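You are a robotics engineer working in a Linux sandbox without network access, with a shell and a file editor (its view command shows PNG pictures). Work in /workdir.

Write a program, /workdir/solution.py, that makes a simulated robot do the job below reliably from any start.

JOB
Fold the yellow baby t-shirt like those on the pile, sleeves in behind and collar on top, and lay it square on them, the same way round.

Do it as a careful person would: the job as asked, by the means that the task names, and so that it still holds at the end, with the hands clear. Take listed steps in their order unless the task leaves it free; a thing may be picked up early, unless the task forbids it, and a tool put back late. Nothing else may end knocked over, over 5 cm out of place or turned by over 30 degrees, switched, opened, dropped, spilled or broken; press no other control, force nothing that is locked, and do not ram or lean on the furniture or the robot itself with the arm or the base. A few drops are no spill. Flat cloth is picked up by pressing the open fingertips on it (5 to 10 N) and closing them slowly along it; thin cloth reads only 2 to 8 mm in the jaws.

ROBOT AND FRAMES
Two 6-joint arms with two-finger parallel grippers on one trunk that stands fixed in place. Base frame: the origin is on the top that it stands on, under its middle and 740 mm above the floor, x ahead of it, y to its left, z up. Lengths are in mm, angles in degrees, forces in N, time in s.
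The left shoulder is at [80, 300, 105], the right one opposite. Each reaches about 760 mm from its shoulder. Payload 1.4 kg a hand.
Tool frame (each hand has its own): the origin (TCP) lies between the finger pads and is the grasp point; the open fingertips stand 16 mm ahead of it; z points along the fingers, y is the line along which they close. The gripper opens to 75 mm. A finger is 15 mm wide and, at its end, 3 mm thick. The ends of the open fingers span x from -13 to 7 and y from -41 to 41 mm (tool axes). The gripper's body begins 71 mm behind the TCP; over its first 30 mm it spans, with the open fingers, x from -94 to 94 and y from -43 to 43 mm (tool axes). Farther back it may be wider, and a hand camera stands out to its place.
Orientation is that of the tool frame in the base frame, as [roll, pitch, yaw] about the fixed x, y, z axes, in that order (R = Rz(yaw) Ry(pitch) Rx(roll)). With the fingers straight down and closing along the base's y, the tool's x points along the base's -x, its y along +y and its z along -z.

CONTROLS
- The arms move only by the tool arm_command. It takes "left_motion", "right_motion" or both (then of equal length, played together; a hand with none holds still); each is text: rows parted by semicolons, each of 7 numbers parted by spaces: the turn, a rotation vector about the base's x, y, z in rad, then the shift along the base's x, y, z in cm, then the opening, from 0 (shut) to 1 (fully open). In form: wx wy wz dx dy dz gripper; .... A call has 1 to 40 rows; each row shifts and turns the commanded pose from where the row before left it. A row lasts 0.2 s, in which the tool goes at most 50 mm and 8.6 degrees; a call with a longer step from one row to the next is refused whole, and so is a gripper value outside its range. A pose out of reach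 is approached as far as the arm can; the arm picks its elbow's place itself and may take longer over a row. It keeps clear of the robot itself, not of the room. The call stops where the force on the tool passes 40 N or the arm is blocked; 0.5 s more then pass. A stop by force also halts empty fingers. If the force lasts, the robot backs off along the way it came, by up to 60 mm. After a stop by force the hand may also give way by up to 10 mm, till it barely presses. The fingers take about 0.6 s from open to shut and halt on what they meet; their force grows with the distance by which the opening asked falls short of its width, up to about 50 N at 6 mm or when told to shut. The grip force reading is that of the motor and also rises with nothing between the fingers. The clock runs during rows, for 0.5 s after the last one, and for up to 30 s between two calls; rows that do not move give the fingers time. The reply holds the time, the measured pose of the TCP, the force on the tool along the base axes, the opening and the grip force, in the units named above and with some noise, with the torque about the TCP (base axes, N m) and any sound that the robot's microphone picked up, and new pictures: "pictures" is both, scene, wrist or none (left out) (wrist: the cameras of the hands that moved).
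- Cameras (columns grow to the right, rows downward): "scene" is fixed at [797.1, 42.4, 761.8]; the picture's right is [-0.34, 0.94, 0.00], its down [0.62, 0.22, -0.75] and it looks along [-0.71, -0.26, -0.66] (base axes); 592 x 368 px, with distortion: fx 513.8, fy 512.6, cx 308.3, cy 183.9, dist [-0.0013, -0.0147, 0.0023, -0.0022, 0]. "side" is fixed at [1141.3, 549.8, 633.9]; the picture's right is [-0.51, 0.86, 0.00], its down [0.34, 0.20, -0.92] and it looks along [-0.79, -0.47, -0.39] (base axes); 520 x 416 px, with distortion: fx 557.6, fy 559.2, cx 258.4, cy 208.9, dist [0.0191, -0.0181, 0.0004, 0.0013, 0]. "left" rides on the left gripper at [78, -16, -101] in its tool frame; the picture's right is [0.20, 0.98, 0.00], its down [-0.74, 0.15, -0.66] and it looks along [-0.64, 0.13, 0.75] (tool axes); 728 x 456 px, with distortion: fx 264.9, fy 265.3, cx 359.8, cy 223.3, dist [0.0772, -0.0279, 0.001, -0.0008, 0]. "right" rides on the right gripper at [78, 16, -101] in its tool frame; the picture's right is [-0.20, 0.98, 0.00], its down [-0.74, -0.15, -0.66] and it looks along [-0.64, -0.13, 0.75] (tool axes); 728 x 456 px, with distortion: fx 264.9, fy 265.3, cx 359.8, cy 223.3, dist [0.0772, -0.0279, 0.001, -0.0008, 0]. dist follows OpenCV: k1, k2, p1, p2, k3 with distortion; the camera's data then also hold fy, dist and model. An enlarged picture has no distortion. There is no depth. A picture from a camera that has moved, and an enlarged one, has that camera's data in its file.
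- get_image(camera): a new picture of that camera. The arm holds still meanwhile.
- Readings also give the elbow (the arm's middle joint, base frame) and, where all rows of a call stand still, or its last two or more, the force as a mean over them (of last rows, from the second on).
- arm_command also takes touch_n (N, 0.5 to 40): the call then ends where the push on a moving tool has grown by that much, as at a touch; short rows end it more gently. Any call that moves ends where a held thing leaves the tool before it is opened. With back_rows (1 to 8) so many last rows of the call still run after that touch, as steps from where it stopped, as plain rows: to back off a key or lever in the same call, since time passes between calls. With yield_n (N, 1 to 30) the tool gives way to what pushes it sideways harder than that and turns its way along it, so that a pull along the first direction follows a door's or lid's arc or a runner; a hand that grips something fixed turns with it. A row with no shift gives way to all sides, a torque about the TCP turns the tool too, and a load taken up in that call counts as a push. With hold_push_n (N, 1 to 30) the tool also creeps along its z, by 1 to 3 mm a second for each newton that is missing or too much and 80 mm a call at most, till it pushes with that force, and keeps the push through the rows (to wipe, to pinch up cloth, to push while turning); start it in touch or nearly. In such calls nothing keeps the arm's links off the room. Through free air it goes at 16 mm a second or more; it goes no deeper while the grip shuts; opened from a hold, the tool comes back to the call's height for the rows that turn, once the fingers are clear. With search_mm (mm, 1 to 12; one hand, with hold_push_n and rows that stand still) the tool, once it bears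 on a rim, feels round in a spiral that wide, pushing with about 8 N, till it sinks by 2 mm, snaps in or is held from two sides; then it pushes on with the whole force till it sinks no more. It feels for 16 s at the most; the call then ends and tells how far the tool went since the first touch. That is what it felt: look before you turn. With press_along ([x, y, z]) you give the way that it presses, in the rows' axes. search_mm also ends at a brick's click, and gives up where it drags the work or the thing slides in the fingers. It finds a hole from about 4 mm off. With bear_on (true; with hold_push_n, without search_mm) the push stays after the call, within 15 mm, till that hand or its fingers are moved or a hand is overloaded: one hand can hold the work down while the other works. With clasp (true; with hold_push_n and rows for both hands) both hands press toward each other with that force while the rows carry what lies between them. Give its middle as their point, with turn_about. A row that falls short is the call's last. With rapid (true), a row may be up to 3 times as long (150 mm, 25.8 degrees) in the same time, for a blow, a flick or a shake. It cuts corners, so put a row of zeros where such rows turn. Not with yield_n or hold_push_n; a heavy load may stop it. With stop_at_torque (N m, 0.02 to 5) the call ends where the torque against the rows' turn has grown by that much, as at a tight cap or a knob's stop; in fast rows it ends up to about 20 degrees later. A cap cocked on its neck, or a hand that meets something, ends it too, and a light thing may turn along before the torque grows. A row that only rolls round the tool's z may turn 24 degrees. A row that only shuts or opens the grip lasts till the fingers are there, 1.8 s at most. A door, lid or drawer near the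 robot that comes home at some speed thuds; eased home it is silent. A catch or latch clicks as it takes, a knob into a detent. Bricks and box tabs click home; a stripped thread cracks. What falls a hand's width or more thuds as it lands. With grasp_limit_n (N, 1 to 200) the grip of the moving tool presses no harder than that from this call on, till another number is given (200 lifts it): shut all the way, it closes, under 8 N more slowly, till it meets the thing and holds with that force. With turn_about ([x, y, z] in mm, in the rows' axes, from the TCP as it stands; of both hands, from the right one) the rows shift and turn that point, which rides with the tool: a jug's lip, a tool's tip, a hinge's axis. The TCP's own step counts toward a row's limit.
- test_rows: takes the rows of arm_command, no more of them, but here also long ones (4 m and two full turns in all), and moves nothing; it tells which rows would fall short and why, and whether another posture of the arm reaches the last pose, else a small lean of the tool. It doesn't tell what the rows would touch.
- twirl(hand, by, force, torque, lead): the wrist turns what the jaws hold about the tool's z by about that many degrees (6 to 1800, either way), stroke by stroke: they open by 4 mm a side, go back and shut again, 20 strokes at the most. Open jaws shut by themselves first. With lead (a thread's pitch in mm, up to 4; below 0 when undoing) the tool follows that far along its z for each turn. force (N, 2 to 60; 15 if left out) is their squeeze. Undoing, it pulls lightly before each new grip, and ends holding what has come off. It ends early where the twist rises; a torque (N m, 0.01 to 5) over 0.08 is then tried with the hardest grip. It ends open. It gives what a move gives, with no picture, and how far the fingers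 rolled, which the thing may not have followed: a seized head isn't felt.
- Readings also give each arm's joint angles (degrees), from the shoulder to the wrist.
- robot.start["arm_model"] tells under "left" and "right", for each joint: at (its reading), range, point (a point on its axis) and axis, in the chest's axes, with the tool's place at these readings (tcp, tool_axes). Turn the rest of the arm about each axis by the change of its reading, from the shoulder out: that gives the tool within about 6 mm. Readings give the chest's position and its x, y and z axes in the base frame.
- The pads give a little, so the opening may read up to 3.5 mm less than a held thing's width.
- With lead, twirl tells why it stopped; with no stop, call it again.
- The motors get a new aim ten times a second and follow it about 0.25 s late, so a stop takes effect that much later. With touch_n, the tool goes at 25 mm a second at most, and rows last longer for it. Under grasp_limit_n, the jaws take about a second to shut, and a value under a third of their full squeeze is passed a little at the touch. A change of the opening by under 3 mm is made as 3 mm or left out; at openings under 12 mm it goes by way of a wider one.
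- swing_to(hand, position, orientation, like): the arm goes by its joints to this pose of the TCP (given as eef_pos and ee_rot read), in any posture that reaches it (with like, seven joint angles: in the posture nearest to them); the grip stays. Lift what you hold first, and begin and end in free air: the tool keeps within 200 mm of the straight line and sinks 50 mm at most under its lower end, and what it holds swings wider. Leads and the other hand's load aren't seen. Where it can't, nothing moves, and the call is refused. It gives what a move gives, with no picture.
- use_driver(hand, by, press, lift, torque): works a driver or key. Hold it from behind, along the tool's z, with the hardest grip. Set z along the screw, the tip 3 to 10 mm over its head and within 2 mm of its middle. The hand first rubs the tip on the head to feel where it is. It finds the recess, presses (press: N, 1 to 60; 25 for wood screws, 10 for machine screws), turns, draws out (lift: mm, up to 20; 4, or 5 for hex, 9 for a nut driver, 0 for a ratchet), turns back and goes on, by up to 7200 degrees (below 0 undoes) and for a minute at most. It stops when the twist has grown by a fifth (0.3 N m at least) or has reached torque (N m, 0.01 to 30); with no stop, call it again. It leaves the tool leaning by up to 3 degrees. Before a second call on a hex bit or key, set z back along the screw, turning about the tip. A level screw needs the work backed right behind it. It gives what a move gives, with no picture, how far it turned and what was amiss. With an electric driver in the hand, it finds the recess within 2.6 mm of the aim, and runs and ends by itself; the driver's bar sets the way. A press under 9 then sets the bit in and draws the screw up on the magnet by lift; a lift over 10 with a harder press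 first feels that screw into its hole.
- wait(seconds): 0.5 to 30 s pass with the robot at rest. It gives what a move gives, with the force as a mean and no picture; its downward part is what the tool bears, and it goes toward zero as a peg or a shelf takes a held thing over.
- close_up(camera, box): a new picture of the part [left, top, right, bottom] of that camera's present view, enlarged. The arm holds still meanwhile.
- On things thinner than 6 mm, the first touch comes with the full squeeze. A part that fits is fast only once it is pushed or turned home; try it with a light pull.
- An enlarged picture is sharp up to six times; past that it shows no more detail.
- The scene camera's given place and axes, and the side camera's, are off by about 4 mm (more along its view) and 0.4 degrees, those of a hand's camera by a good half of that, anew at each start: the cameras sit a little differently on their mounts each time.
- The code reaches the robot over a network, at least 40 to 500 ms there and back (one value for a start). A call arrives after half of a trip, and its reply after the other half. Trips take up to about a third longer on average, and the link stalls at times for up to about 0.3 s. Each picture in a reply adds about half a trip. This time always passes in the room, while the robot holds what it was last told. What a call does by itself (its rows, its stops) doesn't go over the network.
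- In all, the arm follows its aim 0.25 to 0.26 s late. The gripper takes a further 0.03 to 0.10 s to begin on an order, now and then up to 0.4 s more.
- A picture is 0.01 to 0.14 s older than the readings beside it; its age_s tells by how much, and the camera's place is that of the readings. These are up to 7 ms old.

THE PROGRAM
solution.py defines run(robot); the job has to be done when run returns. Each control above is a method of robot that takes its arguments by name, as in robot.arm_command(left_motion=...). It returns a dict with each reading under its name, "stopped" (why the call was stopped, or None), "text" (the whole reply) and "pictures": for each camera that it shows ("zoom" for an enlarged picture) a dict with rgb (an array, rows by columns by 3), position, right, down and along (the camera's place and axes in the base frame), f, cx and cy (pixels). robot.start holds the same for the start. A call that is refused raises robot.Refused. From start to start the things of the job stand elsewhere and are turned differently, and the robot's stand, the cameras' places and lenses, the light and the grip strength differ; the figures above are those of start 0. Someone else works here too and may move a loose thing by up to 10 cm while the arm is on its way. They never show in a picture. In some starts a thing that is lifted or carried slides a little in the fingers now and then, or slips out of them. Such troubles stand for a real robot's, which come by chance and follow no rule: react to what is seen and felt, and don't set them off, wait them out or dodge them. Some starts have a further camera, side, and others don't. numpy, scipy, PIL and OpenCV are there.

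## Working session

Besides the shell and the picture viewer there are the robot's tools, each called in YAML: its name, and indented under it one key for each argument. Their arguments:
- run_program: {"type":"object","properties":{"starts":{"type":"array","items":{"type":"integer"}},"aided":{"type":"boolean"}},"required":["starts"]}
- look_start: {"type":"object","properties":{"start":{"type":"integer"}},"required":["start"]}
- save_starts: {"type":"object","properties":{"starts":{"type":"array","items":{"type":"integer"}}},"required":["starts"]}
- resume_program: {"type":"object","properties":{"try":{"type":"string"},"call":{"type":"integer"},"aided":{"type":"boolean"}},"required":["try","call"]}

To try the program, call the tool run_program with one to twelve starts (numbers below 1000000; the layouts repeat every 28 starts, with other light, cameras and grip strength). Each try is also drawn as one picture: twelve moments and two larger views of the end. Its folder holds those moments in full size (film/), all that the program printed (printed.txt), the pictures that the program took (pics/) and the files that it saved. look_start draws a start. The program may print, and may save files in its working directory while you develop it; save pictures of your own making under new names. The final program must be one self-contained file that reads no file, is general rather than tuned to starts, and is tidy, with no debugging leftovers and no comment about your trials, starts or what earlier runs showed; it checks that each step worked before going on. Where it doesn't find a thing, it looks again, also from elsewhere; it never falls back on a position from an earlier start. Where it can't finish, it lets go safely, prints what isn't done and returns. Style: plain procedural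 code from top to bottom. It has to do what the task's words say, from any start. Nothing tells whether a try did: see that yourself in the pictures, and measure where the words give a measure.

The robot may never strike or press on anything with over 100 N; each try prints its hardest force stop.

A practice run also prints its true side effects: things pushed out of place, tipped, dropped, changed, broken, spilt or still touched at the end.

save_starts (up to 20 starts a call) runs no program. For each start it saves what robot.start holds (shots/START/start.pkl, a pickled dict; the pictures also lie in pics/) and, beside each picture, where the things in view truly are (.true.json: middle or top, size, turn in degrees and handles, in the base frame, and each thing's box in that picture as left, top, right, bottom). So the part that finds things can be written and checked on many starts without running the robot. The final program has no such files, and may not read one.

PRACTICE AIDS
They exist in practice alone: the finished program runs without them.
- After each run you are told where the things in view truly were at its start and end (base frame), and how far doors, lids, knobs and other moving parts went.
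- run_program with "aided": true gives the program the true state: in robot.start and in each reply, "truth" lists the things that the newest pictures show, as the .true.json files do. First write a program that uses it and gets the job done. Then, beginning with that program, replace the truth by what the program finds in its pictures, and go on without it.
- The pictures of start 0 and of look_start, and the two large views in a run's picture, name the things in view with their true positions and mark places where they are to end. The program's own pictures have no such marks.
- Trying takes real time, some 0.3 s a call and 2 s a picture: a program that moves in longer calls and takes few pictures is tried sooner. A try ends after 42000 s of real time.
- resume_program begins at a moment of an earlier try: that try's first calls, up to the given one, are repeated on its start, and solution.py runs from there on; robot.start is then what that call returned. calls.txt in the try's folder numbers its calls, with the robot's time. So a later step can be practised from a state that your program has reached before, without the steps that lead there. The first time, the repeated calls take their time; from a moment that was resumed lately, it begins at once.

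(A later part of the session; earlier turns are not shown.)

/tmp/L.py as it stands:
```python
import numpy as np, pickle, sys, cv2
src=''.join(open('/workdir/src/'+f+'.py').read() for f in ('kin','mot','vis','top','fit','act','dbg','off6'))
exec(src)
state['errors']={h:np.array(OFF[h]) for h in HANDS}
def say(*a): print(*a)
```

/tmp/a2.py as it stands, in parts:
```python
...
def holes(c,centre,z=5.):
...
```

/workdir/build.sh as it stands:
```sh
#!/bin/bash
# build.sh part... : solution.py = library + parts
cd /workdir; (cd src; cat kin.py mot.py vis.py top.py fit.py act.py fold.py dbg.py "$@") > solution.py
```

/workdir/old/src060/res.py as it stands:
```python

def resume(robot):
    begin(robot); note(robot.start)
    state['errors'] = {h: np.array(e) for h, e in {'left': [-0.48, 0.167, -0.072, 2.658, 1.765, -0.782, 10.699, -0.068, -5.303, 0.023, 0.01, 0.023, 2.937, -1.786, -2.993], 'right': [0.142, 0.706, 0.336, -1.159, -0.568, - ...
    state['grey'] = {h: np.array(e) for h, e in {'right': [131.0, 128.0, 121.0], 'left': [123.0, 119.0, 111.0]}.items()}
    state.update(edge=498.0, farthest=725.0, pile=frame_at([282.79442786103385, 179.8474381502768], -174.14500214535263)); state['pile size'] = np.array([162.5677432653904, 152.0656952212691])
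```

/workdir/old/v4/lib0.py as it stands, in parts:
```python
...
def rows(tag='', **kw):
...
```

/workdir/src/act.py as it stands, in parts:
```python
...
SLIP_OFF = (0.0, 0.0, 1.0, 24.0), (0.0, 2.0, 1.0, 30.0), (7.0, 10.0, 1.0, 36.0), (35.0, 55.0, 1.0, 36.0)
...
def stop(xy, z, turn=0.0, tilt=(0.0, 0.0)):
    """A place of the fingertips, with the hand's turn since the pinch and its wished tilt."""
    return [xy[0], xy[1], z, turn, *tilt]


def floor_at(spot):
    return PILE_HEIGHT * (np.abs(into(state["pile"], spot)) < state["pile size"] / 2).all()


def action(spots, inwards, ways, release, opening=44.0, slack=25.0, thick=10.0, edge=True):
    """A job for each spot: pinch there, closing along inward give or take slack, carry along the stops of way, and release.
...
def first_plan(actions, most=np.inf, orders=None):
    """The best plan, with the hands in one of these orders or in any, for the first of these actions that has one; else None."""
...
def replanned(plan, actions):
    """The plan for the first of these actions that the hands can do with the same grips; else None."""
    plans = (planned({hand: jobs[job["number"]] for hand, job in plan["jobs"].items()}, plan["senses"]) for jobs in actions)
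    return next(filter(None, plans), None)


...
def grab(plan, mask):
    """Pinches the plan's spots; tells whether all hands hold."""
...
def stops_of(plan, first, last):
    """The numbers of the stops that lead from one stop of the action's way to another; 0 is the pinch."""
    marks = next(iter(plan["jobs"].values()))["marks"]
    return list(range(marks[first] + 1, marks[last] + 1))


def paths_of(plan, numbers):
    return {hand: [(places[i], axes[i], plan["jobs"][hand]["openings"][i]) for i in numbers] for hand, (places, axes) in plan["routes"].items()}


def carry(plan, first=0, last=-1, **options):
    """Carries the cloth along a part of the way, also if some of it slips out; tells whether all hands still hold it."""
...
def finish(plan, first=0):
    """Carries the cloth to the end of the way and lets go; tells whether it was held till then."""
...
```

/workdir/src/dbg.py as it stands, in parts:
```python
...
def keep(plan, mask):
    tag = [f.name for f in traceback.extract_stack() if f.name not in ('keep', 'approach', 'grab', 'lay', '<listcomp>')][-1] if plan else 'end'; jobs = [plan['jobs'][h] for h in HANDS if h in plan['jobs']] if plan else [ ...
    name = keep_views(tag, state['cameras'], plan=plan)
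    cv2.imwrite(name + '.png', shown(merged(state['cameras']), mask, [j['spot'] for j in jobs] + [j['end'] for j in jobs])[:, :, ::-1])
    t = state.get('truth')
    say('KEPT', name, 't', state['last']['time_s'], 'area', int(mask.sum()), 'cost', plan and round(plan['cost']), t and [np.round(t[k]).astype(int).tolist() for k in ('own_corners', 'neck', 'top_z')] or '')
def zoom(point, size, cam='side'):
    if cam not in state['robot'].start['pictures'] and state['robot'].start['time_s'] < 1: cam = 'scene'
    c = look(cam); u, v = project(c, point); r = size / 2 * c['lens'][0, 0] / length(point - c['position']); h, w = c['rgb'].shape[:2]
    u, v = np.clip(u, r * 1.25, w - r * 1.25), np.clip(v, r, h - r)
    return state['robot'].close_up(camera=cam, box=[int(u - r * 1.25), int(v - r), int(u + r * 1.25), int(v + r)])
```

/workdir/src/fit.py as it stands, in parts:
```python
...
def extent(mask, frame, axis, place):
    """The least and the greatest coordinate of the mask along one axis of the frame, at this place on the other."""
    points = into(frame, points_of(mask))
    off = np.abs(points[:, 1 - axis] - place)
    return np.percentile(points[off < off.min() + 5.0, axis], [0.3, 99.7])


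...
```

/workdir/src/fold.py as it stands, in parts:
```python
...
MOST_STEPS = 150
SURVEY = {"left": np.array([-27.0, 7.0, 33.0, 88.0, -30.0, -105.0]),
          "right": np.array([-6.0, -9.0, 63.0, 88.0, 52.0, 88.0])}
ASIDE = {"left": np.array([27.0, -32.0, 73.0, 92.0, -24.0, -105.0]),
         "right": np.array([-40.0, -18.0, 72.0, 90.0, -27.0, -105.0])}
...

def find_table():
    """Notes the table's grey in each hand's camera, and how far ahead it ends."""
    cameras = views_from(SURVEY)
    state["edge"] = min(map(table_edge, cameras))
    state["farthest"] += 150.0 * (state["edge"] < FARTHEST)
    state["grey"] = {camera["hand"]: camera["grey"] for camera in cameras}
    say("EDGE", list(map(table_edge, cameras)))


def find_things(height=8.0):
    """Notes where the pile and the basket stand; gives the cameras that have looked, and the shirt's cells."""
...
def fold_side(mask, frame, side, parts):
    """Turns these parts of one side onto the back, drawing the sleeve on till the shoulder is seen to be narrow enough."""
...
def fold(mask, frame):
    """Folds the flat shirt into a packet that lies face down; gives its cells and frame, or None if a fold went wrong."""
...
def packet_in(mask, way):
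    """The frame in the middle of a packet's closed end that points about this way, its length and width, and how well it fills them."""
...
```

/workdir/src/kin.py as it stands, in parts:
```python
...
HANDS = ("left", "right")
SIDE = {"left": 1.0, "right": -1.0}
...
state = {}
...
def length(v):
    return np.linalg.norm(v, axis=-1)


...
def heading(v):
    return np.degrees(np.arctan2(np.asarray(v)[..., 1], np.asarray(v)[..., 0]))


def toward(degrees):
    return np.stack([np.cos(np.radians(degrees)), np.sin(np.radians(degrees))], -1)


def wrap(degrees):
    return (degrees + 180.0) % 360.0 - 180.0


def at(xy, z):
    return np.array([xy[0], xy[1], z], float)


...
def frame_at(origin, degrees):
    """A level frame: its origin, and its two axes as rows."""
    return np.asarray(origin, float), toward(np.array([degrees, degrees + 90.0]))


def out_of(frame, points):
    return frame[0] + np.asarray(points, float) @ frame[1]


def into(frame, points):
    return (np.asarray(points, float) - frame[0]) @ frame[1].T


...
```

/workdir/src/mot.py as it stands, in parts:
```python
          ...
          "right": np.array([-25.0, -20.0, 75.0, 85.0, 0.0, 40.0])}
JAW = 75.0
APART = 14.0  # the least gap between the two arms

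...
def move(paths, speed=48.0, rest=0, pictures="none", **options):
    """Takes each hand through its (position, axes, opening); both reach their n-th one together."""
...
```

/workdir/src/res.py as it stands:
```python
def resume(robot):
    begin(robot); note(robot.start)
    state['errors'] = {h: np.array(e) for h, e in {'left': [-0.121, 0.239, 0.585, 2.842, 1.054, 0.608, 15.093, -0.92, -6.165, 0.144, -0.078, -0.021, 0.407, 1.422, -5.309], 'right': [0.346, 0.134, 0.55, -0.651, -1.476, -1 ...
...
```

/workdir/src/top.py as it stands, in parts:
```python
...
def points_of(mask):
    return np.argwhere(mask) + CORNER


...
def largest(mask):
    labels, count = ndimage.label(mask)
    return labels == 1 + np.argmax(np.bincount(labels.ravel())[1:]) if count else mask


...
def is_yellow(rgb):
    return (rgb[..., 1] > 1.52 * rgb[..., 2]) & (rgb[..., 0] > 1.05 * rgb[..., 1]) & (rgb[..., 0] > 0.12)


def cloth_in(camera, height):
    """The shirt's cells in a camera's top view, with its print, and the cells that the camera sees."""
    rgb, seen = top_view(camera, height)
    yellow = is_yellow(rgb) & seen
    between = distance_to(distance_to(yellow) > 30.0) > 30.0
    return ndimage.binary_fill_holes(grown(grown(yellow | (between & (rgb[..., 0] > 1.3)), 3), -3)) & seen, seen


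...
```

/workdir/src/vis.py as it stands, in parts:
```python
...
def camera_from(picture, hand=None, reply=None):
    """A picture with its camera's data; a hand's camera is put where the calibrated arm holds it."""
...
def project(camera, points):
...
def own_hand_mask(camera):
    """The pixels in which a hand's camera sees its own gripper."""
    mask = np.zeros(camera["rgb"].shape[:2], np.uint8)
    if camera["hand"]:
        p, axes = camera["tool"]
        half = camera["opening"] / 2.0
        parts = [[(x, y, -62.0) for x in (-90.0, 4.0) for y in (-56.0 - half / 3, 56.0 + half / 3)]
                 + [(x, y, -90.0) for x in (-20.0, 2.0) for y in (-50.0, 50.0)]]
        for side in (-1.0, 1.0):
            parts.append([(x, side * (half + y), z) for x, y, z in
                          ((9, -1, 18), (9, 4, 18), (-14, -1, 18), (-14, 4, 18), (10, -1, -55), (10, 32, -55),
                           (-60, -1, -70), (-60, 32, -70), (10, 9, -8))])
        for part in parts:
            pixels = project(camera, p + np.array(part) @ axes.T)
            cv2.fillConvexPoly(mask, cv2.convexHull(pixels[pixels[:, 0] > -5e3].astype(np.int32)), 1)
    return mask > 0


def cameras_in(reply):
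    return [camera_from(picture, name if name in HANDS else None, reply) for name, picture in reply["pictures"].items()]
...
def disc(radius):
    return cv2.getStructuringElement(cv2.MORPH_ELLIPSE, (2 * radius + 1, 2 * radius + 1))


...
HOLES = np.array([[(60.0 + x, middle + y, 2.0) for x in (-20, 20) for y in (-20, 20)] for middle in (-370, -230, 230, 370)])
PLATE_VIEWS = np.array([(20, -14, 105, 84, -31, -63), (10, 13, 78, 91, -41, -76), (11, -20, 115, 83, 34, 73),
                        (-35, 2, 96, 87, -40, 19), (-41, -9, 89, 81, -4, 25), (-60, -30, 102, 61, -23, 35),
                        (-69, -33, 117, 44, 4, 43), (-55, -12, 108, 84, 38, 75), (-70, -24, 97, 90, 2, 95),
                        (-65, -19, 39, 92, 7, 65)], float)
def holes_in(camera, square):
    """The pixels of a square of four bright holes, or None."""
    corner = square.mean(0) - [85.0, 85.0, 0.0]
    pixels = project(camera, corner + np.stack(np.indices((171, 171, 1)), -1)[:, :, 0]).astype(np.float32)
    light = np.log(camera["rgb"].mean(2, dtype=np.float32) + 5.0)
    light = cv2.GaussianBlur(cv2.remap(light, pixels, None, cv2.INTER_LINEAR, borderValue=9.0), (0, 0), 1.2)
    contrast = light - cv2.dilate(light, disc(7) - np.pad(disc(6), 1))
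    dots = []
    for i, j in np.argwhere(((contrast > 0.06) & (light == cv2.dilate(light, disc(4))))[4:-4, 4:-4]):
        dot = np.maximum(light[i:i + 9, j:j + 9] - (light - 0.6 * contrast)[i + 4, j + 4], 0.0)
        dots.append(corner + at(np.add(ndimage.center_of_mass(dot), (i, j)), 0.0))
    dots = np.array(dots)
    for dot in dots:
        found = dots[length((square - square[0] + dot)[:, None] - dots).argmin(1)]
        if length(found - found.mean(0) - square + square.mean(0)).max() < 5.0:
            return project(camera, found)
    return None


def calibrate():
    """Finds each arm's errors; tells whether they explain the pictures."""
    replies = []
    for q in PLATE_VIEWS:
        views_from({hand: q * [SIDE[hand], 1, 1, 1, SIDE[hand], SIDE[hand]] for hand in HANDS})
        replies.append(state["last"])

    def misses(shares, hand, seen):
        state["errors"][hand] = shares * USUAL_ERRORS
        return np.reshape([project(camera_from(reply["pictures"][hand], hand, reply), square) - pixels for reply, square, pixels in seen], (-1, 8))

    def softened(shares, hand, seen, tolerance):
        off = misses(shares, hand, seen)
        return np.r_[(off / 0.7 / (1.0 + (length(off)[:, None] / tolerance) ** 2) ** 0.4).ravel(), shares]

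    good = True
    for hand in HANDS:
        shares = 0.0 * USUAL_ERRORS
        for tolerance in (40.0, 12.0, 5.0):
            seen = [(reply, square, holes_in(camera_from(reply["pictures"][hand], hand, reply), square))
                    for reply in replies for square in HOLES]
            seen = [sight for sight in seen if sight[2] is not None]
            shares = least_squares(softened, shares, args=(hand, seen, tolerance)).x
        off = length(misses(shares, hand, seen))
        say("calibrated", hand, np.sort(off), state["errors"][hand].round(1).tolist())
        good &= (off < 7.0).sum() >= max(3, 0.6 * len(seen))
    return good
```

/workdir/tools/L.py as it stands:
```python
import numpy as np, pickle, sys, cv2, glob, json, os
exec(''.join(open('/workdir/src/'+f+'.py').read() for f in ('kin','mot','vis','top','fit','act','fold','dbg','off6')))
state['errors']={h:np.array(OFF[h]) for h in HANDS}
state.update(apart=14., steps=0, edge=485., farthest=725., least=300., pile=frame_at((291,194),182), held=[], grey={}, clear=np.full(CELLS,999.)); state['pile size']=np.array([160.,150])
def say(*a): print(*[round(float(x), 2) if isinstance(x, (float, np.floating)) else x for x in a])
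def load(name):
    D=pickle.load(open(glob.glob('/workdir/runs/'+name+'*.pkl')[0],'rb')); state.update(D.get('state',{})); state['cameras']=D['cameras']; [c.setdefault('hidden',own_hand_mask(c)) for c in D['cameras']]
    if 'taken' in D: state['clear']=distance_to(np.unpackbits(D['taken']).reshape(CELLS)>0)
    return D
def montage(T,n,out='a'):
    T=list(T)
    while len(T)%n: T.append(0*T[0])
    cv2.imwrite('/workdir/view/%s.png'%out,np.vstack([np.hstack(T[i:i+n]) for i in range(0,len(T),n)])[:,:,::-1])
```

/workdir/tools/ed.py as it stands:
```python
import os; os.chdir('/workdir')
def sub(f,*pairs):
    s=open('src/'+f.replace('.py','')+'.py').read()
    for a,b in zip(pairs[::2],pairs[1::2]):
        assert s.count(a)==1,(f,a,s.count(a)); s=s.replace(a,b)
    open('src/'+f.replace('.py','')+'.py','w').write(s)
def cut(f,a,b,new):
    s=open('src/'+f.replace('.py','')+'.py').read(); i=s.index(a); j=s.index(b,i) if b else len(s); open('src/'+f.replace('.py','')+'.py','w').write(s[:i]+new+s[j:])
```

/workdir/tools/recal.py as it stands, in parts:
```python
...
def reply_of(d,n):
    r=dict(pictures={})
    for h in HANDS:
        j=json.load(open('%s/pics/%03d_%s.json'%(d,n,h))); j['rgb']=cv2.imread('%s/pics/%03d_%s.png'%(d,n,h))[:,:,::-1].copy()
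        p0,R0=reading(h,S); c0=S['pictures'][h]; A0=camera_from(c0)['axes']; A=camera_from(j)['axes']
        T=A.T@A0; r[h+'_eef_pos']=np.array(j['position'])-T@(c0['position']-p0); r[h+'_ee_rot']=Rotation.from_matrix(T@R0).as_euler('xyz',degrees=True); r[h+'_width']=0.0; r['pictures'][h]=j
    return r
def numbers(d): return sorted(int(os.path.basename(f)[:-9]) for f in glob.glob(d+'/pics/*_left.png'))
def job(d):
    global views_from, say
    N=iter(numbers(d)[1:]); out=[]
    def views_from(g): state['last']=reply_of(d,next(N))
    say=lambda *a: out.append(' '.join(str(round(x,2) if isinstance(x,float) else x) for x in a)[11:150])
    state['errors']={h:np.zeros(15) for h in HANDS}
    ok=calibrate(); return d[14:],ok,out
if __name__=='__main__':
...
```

View /workdir/view/a.png

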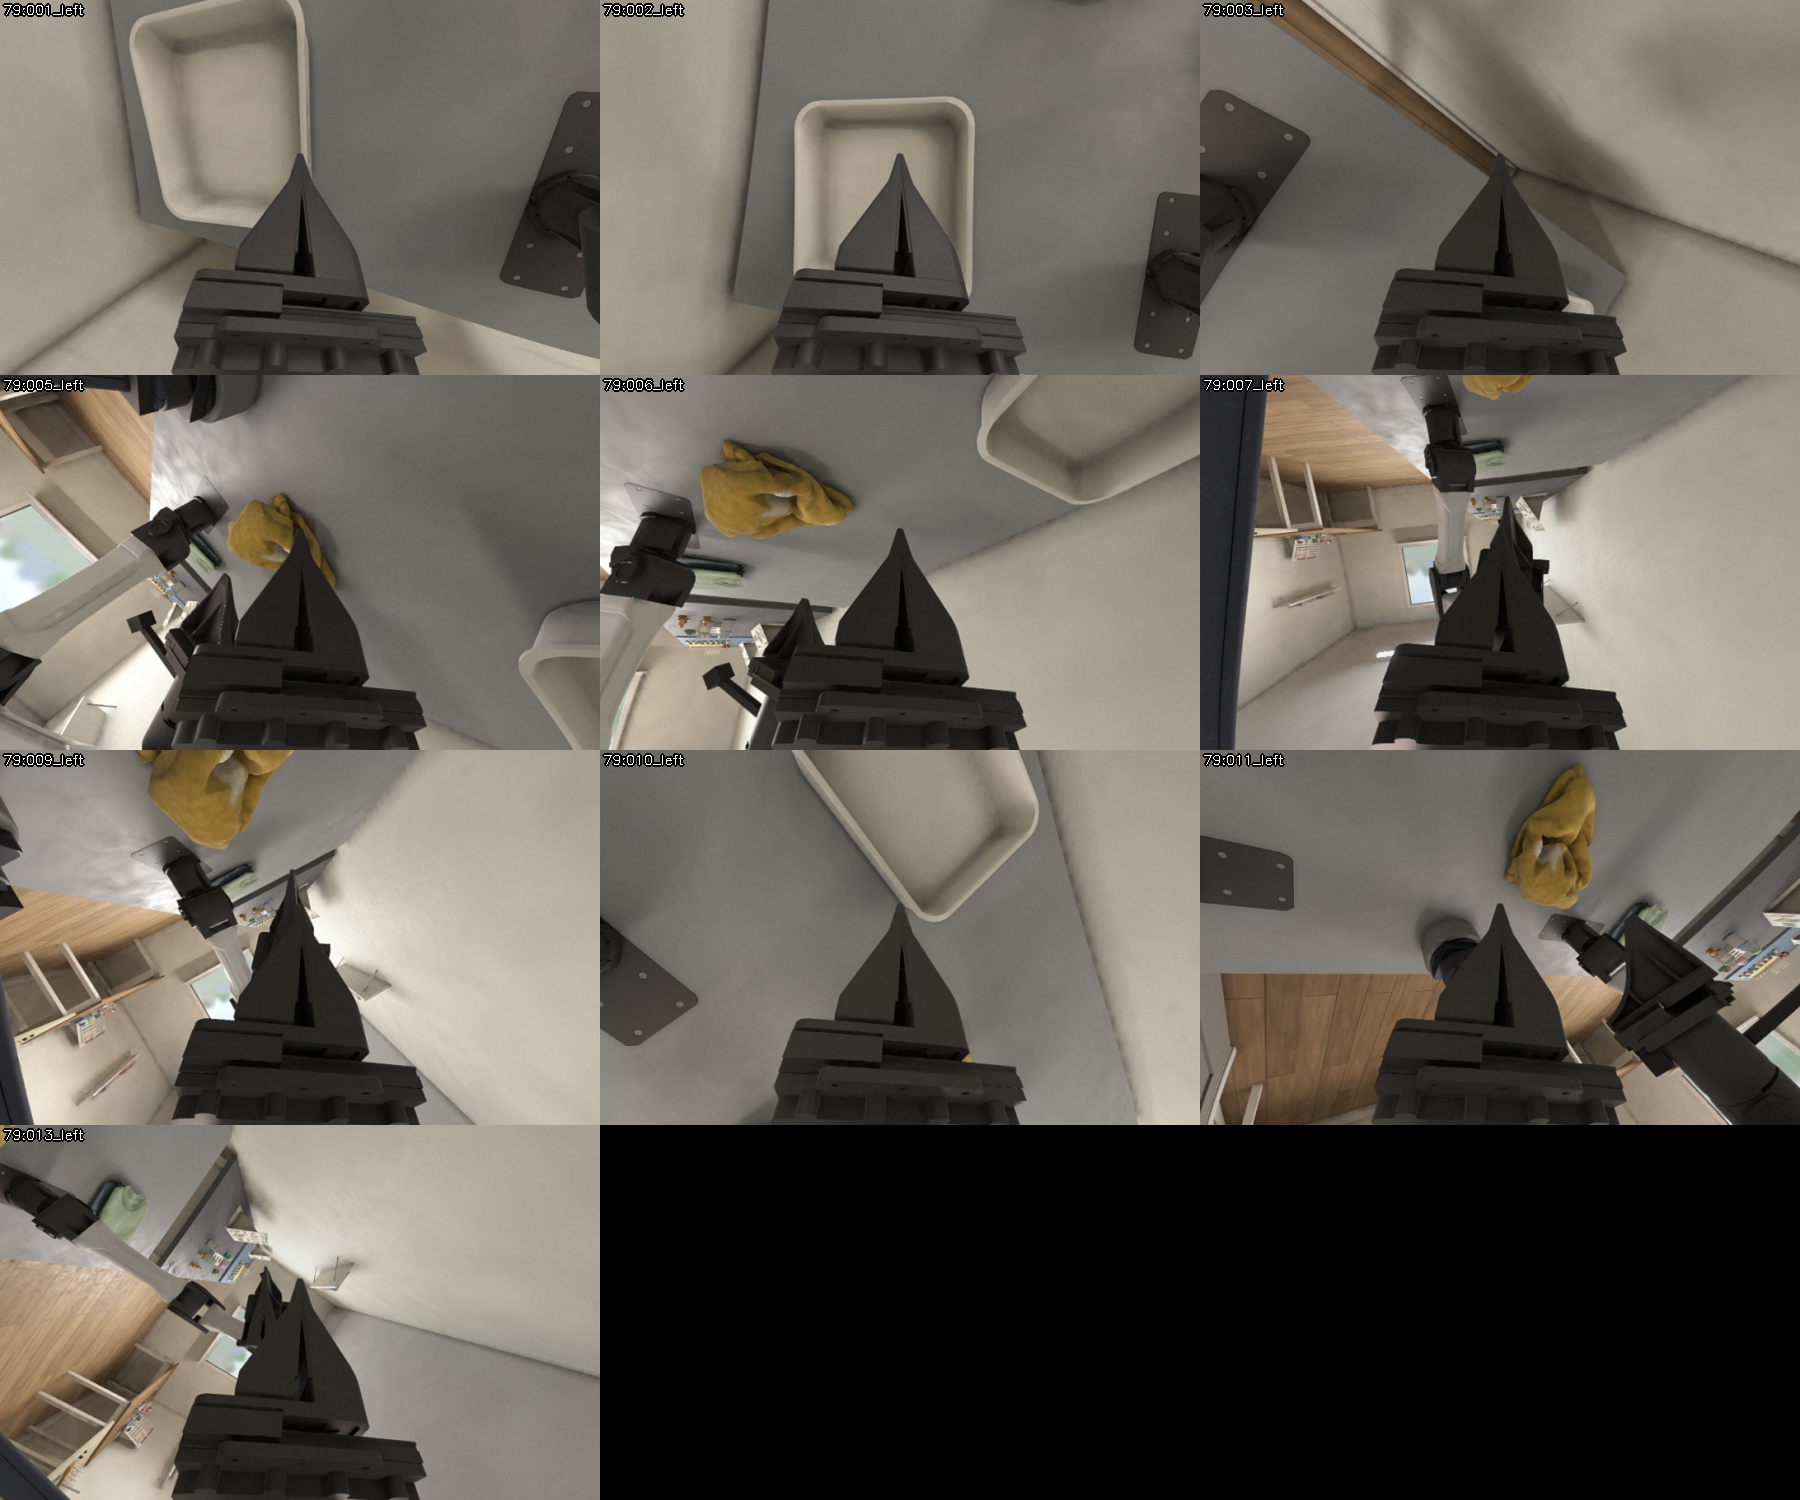

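```bash
cd /workdir; cp -r src old/src066; python3 - <<'E'
exec(open('/workdir/tools/ed.py').read())
cut('vis','    dots = np.array(dots)\n','def calibrate','''    dots, found = np.array(dots), []
    for dot, hole in itertools.product(dots, square):
        off = length((square - hole + dot)[:, None] - dots)
        near = off.min(1) < 5.0
        if near.sum() > max(len(found), 1 + (length(dot - hole) > 8.0) + (length(dot - hole) > 20.0)):
            found = np.c_[square, project(camera, dots[off.argmin(1)])][near]
    return list(found)


''')
sub('vis','"""The pixels of a square of four bright holes, or None."""','"""The places and pixels, as rows, of those holes of a square of four that show as bright dots."""',
'''    for q in PLATE_VIEWS:
        views_from({hand: q * [SIDE[hand], 1, 1, 1, SIDE[hand], SIDE[hand]] for hand in HANDS})
''','''    for postures in (*({"left": q, "right": q * [-1, 1, 1, 1, -1, -1]} for q in PLATE_VIEWS), SURVEY, ASIDE):
        views_from(postures)
''',
'''        return np.reshape([project(camera_from(reply["pictures"][hand], hand, reply), square) - pixels for reply, square, pixels in seen], (-1, 8))
''','''        return np.vstack([project(camera, holes[:, :3]) - holes[:, 3:] for camera, holes in zip(cameras(hand), seen)])
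''',
'''    def misses(shares''','''    def cameras(hand):
        return [camera_from(reply["pictures"][hand], hand, reply) for reply in replies]

    def misses(shares''',
'''(40.0, 12.0, 5.0):
            seen = [(reply, square, holes_in(camera_from(reply["pictures"][hand], hand, reply), square))
                    for reply in replies for square in HOLES]
            seen = [sight for sight in seen if sight[2] is not None]
''','''(20.0, 6.0, 2.5):
            seen = [np.reshape([hole for square in HOLES for hole in holes_in(camera, square)], (-1, 5)) for camera in cameras(hand)]
''','np.sort(off)','len(off), np.percentile(off, [50, 90, 100]) * 10','(off < 7.0).sum() >= max(3, 0.6 * len(seen))','(off < 3.5).sum() >= max(12, 0.7 * len(off))',
'''    return mask > 0


def cameras_in''','''    return cv2.dilate(mask, disc(5)) > 0


def cameras_in''')
s=open('src/fold.py').read(); i=s.index('SURVEY = {'); j=s.index('\n\ndef find_table'); blk=s[i:j]; open('src/fold.py','w').write(s[:i]+s[j:])
sub('mot','JAW = 75.0\n',blk+'JAW = 75.0\n')
sub('top','rgb[..., 0] > 1.05 * rgb[..., 1]','rgb[..., 0] > 0.85 * rgb[..., 1]','(rgb[..., 0] > 1.3)','(rgb[..., 2] > min(1.3, 245.0 / camera["grey"][2]))')
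s=open('tools/recal.py').read()
s=s.replace("ok=calibrate(); return d[14:],ok,out","""ok=calibrate(); new={h:e.copy() for h,e in state['errors'].items()}
    F=sorted(glob.glob(d+'/top*fold_side.pkl'))[:1] or sorted(glob.glob(d+'/top*hem.pkl'))[2:3]
    if F:
        D=load(F[0][14:-4]); n=[n for n in numbers(d)[12:] if (cv2.imread('%s/pics/%03d_left.png'%(d,n))[:,:,::-1]==D['cameras'][1]['rgb']).all()][0]
        for E in (state['errors'],new):
            state['errors']=E; M=[]
            for c in cameras_in(reply_of(d,n)): c['hidden']=own_hand_mask(c); M.append(largest(cloth_in(c,4.0)[0]))
            fr=frame_at(points_of(M[0]).mean(0),0); e=lambda m:np.r_[extent(m,fr,0,0)[0],extent(m,fr,1,-110),extent(m,fr,1,0)]
            out[-1]+=' %s'%(e(M[0])-e(M[1]))
    return d[14:],ok,[' '.join(out)]""").replace("for x in a)[11:150]","for x in a[2:4])")
open('tools/recal.py','w').write(s)
E
OMP_NUM_THREADS=1 timeout 570 python3 tools/recal.py '066*' '061_start[23]*' '061_start4*' | tr -d .
```

```text
061_start28 True 61 [ 4 11 16] 54 [ 7 15 23] [  2  -9  -9 -12  -1] [  0 -11  -7  -9  -1]
061_start29 True 63 [ 5 12 19] 52 [ 4  7 20] [ 1 -2  1 -3  1] [ 0 -1  2 -2  1]
061_start32 True 64 [ 5 14 22] 65 [ 6 14 22]
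061_start33 True 58 [ 7 13 19] 54 [ 5 10 40] [ 1 -1 -1  1  1] [ 0 -2 -2 -1 -1]
061_start35 True 49 [ 4  9 14] 54 [ 4  8 30]
061_start37 True 61 [ 4 12 17] 50 [ 5 17 64] [ 1 -1  0 -1 -1] [ 0  0 -1 -2 -2]
061_start39 True 61 [ 6 12 24] 53 [ 4  9 19] [ 0 -1  0  1  1] [-1  0 -1  1  0]
061_start42 True 44 [ 7 11 20] 48 [ 8 16 24] [0 3 5 6 4] [ 0 -1  2 -1  0]
061_start46 True 59 [ 6 14 20] 50 [ 4 14 15] [ 3 -4 -5 -3 -4] [ 1 -4 -2 -3 -4]
061_start47 True 53 [ 7 15 23] 53 [ 4 11 20] [-2 -7 -3 -4 -1] [ 1 -3  0  1  2]
066_start57 True 63 [ 6 13 20] 54 [ 3  9 16] [ 2  1 -2 -1 -1] [-0  2 -2 -1 -1]
066_start60 True 65 [ 5 11 16] 58 [ 7 19 24] [ 1 -1  0 -2 -1] [-1  0 -1 -1 -1]
066_start61 True 53 [ 5  7 10] 59 [ 5 12 33]
066_start63 True 52 [ 5 13 20] 57 [ 5 11 22] [-2 -8 -4 -8 -6] [ 0 -3 -1 -3 -2]
066_start65 True 62 [ 5 13 33] 52 [ 7 17 69] [ 4 -3  1 -6  3] [ 4 -3  1 -8  2]
066_start66 True 63 [ 7 13 35] 54 [ 6 19 31] [ 1 -1  1 -4 -4] [-2  1  2 -2 -3]
066_start67 True 63 [ 6 13 15] 56 [ 6  8 16] [ 3 -1 -3  0  2] [ 2 -1 -3 -1  2]
066_start68 True 55 [ 6 16 38] 56 [ 5 10 14] [  1  -1   2 -12   2] [  1  -5  -0 -15  -1]
066_start75 True 52 [ 7 14 16] 56 [ 5 12 18] [-2 -5 -3 -7 -4] [ 0 -1 -2 -2 -2]
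066_start79 True 46 [ 9 22 27] 56 [ 5  9 13] [3 6 8 5 7] [ 1  1  6 -1  2]
066_start80 True 57 [ 5 10 30] 52 [ 5 12 25] [ 1 -1 -2  0 -6] [-0 -1 -1  0 -4]
066_start83 True 63 [ 6 12 21] 53 [ 5  9 21] [ 2 -1  1 -0  0] [ 2 -2  1 -1 -1]
```

```bash
cd /workdir; cat tools/mkres.py src/res.py tools/lab2.sh; grep -n 'KEPT top\(09\|10\)' -B4 runs/066_start66/log.txt | cut -c1-60; grep -n ' 2[78][0-9]\.' runs/066_start66/calls.txt | cut -c1-80
```

```text
# mkres.py RUN/topNN : writes src/res.py with the state of that moment, for resumed experiments
exec(open('/workdir/tools/L.py').read())
D=load(sys.argv[1]); s=D['state']
open('/workdir/src/res.py','w').write('''
def resume(robot):
    begin(robot); note(robot.start)
    state['errors'] = {h: np.array(e) for h, e in %r.items()}
    state['grey'] = {h: np.array(e) for h, e in %r.items()}
    state.update(edge=%r, farthest=%r, pile=frame_at(%r, %r)); state['pile size'] = np.array(%r)
'''%({h:e.round(3).tolist() for h,e in s['errors'].items()},{c['hand']:c['grey'].tolist() for c in D['cameras']},float(s['edge']),float(s['farthest']),s['pile'][0].tolist(),float(heading(s['pile'][1][0])),s['pile size'].tolist()))

def resume(robot):
    begin(robot); note(robot.start)
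    state['errors'] = {h: np.array(e) for h, e in {'left': [-0.121, 0.239, 0.585, 2.842, 1.054, 0.608, 15.093, -0.92, -6.165, 0.144, -0.078, -0.021, 0.407, 1.422, -5.309], 'right': [0.346, 0.134, 0.55, -0.651, -1.476, -1.989, 0.014, 2.793, -3.756, -0.139, -0.235, 0.02, -2.067, -1.826, -4.731]}.items()}
    state['grey'] = {h: np.array(e) for h, e in {'right': [141.0, 131.0, 117.0], 'left': [138.0, 129.0, 117.0]}.items()}
    state.update(edge=494.0, farthest=725.0, pile=frame_at([278.75801913661667, 183.4338673910844], -173.1219812120776)); state['pile size'] = np.array([161.4291026728756, 150.45324682931067])
#!/bin/bash
cd /workdir; r=$(ls runs | tail -1)
grep '^AT\|^RESULT\|!!' runs/$r/log.txt | cut -c1-200
python3 - runs/$r <<'P'
exec(open('/workdir/tools/L.py').read())
d=sys.argv[1]; T=[cv2.resize(cv2.imread(f)[:,:,::-1],None,fx=380/cv2.imread(f).shape[0],fy=380/cv2.imread(f).shape[0]) for f in sorted(glob.glob(d+'/pics/*zoom.png'))]
T=[t[:,(t.shape[1]-470)//2:][:,:470] for t in T]
D=load(sorted(glob.glob(d+'/top*end.pkl'))[-1][5:-4]); c=min(D['cameras'],key=lambda c:length(c['position'][:2]-state['pile'][0]))
im=np.clip(top_view(c,65)[0]*140,0,255).astype(np.uint8); pb=box(state['pile'],(-85,85),(-79,79)); im[pb&~grown(pb,-1)]=(0,0,255); q=cell(state['pile'][0])
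T.append(cv2.resize(im[q[0]-119:q[0]+119,q[1]-147:q[1]+147][::-1,::-1],(470,380),interpolation=cv2.INTER_CUBIC)); montage(T,3)
P
140-  t260.3 real1246 n17 l [365  14 433] lag[-4 -3  0] F[-2
141-  pile [227. 219.] -179.66 [161. 151.]
142-  edges [120. -45.] 1.8 [75. 78. 77. 74. 72. 67. 62.] [6
143-HALF 328.43
144:KEPT top09_fold t 260.3 area 45600 cost 35 [[[122, -70, 
--
153-  t279.5 real1380 n18 l [315 294 366] lag[0 6 2] F[1 0 1
154-  t283.9 real1387 n17 l [363  15 430] lag[-1 -3  3] F[1 
155-  pile [228. 219.] -179.62 [161. 152.]
156-PACKET [278. -44.] 1.0 [161. 149.] 162.99 0.92
157:KEPT top10_stack t 283.9 area 21949 cost 159 [[[429, -77
94:94 270.6 s arm_command
95:95 273.9 s arm_command
96:96 275.3 s arm_command
97:97 279.5 s arm_command
98:98 283.9 s arm_command
99:99 289.2 s arm_command
```

```bash
cd /workdir; python3 tools/mkres.py 066_start66/top10; python3 - <<'E'
exec(open('/workdir/tools/ed.py').read())
sub('act','/ 124.0','/ 146.0')
E
cat > src/e32.py <<'E'
def tell(tag):
    t = state.get('truth'); say("AT", tag, "neck", into(state["pile"], t['neck'][:2]), round(t['neck'][2]), "hem", [(*into(state["pile"], c[:2]).round().astype(int).tolist(), round(c[2])) for c in t['own_corners'][:2]], t['top_z'])
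# rows of (a step, z or z0 + step)
PROFILES = [[(120, 0), (18, -42), (22, 118)],
            [(144, 0), (18, -42), (22, 100)],
            [(-70, 0), (144, 0), (18, -45), (22, 95)],
            [(-120, 0), (144, 0), (18, -45), (22, 90)],
            [(-120, 0), (144, 0), (25, -70), (15, 75)],
            [(110, 0), (142, -15), (32, 105), (8, 85)],
            [(-100, 0), (110, 0), (142, -15), (32, 105), (8, 75)]]
def swung(mask, packet, long, goal, profile):
    turn = wrap(heading(goal[1][0]) - heading(packet[1][0]) + 180.0)
    corners = extent(mask, packet, 1, 35.0) + [24.0, -24.0]
    spots = out_of(packet, [(extent(mask, packet, 0, v)[0] + 32.0, v) for v in corners])
    floor, end, z0 = floor_at(goal[0]), 40.0 - long / 2, long + 20.0
    for hover in (45.0, 35.0, 25.0):
        state['hover'] = hover
        way = [(out_of(packet, (u, corners.mean())), floor_at(spots[0]) + z, 0.0, 0.0) for u, z in ((35.0, 100.0), (60.0, long + 20.0))]
        a = hover - sum(p[0] for p in profile); rows = [(a, z0, 0.0)]
        for da, z in profile:
            a += da; rows.append((a, z if z > 0 else z0 + z, 1.0 if z <= 0 else 10.0))
        rows += [(0.65 * hover + 0.35 * end, min(88, rows[-1][1]), 25.0), (0.2 * hover + 0.8 * end, 62.0, 30.0), (end, 24.0, 40.0)]
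        way += [(out_of(goal, (a, 0.0)), floor + z, turn, tilt) for a, z, tilt in rows]
        ways = [[stop(xy + v * toward(heading(packet[1][1]) + turned), z, turned, tilt * goal[1][0]) for xy, z, turned, tilt in way]
                for v in corners - corners.mean() + [-4.0, 4.0]]
        yield action(spots, [packet[1][0]] * 2, ways, SLIP_OFF, opening=56.0, slack=8.0, thick=30.0)

def run(robot):
    resume(robot); goal = state["pile"]
    cameras, mask = find_things(18.0); packet, size, fill = packet_in(mask, 0.0); say("PACKET", packet[0], heading(packet[1][0]), size, fill)
    plan = None
    for k, profile in enumerate(PROFILES):
        ways = swung(mask, packet, size[0], goal, profile)
        if not plan:
            plan = first_plan(ways)
            if not grab(plan, mask): return
            carry(plan, 0, 3, rest=2)
        else:
            new = replanned(plan, ways)
            if not new: say("AT none", k); continue
            move(paths_of(plan, stops_of(plan, 3, 3 + n)[::-1][1:3]))
            plan = new; move(paths_of(plan, stops_of(plan, 2, 3)[-1:]), rest=5)
        n = len(profile)
        carry(plan, 3, 3 + n, speed=149.5); tell("%d h%d" % (k, state['hover'])); zoom(at(goal[0], 80), 260)
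    finish(plan, 3 + n)
    cameras, mask = find_things(58.0); keep(None, mask); zoom(at(goal[0], 50), 200); tell("end")
E
./build.sh res.py e32.py; PLACE=120,-45 SCENE=6 timeout 300 python3 tools/mock.py 10 | tail -5; grep -B1 '^AT' /tmp/mock/log.txt | cut -c1-100
```

```text
mock 10 t 65 held 43 calls 30
  t20.6 real3 n3 r [203 189 171] lag[ 0  0 -5] F[0 0 0] w4.0/10 | l [203 250 167] lag[ 0  0 -5] F[0 
AT 0 h25 neck [-242.  431.] 2 hem [(-75, 188, 2), (-75, 342, 2)] 10
--
  t25.5 real4 n3 r [193 188 153] lag[ 0  0 -5] F[0 0 0] w4.0/10 | l [193 249 149] lag[ 0  0 -5] F[0 
AT 1 h35 neck [-242.  431.] 2 hem [(-75, 188, 2), (-75, 342, 2)] 10
--
  t30.8 real4 n4 r [183 188 148] lag[ 0  0 -5] F[0 0 0] w4.0/10 | l [183 249 143] lag[ 0  0 -5] F[0 
AT 2 h45 neck [-242.  431.] 2 hem [(-75, 188, 2), (-75, 342, 2)] 10
--
  t35.9 real5 n4 r [183 188 144] lag[ 0  0 -5] F[0 0 0] w4.0/10 | l [183 249 139] lag[ 0  0 -5] F[0 
AT 3 h45 neck [-242.  431.] 2 hem [(-75, 188, 2), (-75, 342, 2)] 10
--
  t41.2 real6 n4 r [203 188 128] lag[ 0  0 -5] F[0 0 0] w4.0/10 | l [203 250 123] lag[ 0  0 -5] F[0 
AT 4 h25 neck [-242.  431.] 2 hem [(-75, 188, 2), (-75, 342, 2)] 10
--
  t47.1 real8 n4 r [193 188 139] lag[ 0  0 -5] F[0 0 0] w4.0/10 | l [193 249 133] lag[ 0  0 -5] F[0 
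AT 5 h35 neck [-242.  431.] 2 hem [(-75, 188, 2), (-75, 342, 2)] 10
--
  t52.6 real9 n5 r [193 188 128] lag[ 0  0 -5] F[0 0 0] w4.0/10 | l [193 249 123] lag[ 0  0 -5] F[0 
AT 6 h35 neck [-242.  431.] 2 hem [(-75, 188, 2), (-75, 342, 2)] 10
--
KEPT top02_end t 64.8 area 9058 cost None [[[287, 32, 2], [287, -122, 2], [370, 32, 2], [370, -122, 
AT end neck [-248.  428.] 2 hem [(-77, 187, 2), (-79, 341, 2)] 10
```

resume_program:
  try: "066_start66"
  call: 96
  aided: true

```text
start 66: the program ran to its end; ended at 346 s after 46 calls; force stops 0; side effects: none; picture: runs/067_start66/film.png
truly, at the start (base frame, mm): baby t-shirt middle [198.0, -125.0, 28.0], its own corners (two of the hem, then the upper outer ends) [[227.0, -113.0, 1.0], [205.0, -81.0, 1.0], [137.0, -127.0, 1.0], [284.0, -73.0, 24.0]], the middle of its top edge [238.0, -196.0, 8.0], 25% lying open; folded baby t-shirt middle [223.0, 217.0, 30.0], turned 90.0 degrees; folded baby t-shirt middle [226.0, 215.0, 10.0], turned 88.0 degrees
truly, at the end (base frame, mm): baby t-shirt middle [223.0, 229.0, 53.0], its own corners (two of the hem, then the upper outer ends) [[180.0, 131.0, 47.0], [165.0, 298.0, 44.0], [169.0, 247.0, 45.0], [181.0, 205.0, 44.0]], the middle of its top edge [126.0, 243.0, 30.0], 33% lying open
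```

```bash
cd /workdir; tools/lab2.sh; grep -B1 '^AT' runs/067*/log.txt | grep '^  t' | cut -c1-130
```

```text
AT 0 h45 neck [ 79. -16.] 42 hem [(20, 77, 47), (20, -55, 42)] 190.0
AT 1 h45 neck [100. -26.] 33 hem [(25, 72, 42), (28, -57, 43)] 174.0
AT 2 h45 neck [ 85. -26.] 42 hem [(9, 70, 42), (5, -63, 42)] 169.0
AT 3 h45 neck [ 92. -26.] 42 hem [(9, 72, 42), (-2, -68, 42)] 164.0
AT 4 h45 neck [102. -28.] 18 hem [(39, 94, 28), (46, -62, 43)] 150.0
AT 5 h45 neck [ 98. -26.] 3 hem [(62, 93, 27), (69, -71, 43)] 155.0
AT 6 h45 neck [122. -21.] 9 hem [(74, 88, 42), (85, -74, 32)] 143.0
AT end neck [102. -25.] 30 hem [(49, 87, 47), (63, -80, 44)] 79.0
  t297.8 real1054 n3 r [186 165 166] lag[-2  0 -2] F[-1  0  1] w7.0/13 | l [184 267 161] lag[-1  6  1] F[1 0 1] w7.6/12  
  t303.2 real1137 n3 r [189 167 141] lag[-6 -2  5] F[2 6 1] w7.0/12 | l [181 270 145] lag[ 1  3 -2] F[-1 -2  2] w7.5/12  
  t308.8 real1197 n5 r [190 166 138] lag[-7 -1  3] F[0 0 1] w7.0/12 | l [183 266 140] lag[ 0  7 -2] F[0 0 1] w7.5/12  
  t314.4 real1258 n5 r [191 168 137] lag[-7 -3  0] F[1 4 1] w7.0/11 | l [181 272 135] lag[ 1  0 -2] F[1 1 1] w7.5/12  
  t320.2 real1323 n5 r [192 165 118] lag[-8  0  4] F[1 4 1] w7.0/12 | l [188 268 121] lag[-5  4 -5] F[ 0 -1  0] w7.5/13  
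  t326.5 real1387 n4 r [182 167 124] lag[ 1 -3  8] F[2 4 1] w6.8/11 | l [175 272 126] lag[7 1 2] F[-1  0  1] w7.5/12  
  t332.6 real1445 n5 r [192 166 121] lag[-8 -1  0] F[3 5 2] w6.8/9 | l [181 272 114] lag[1 0 3] F[ 0 -1  2] w7.3/12  
```

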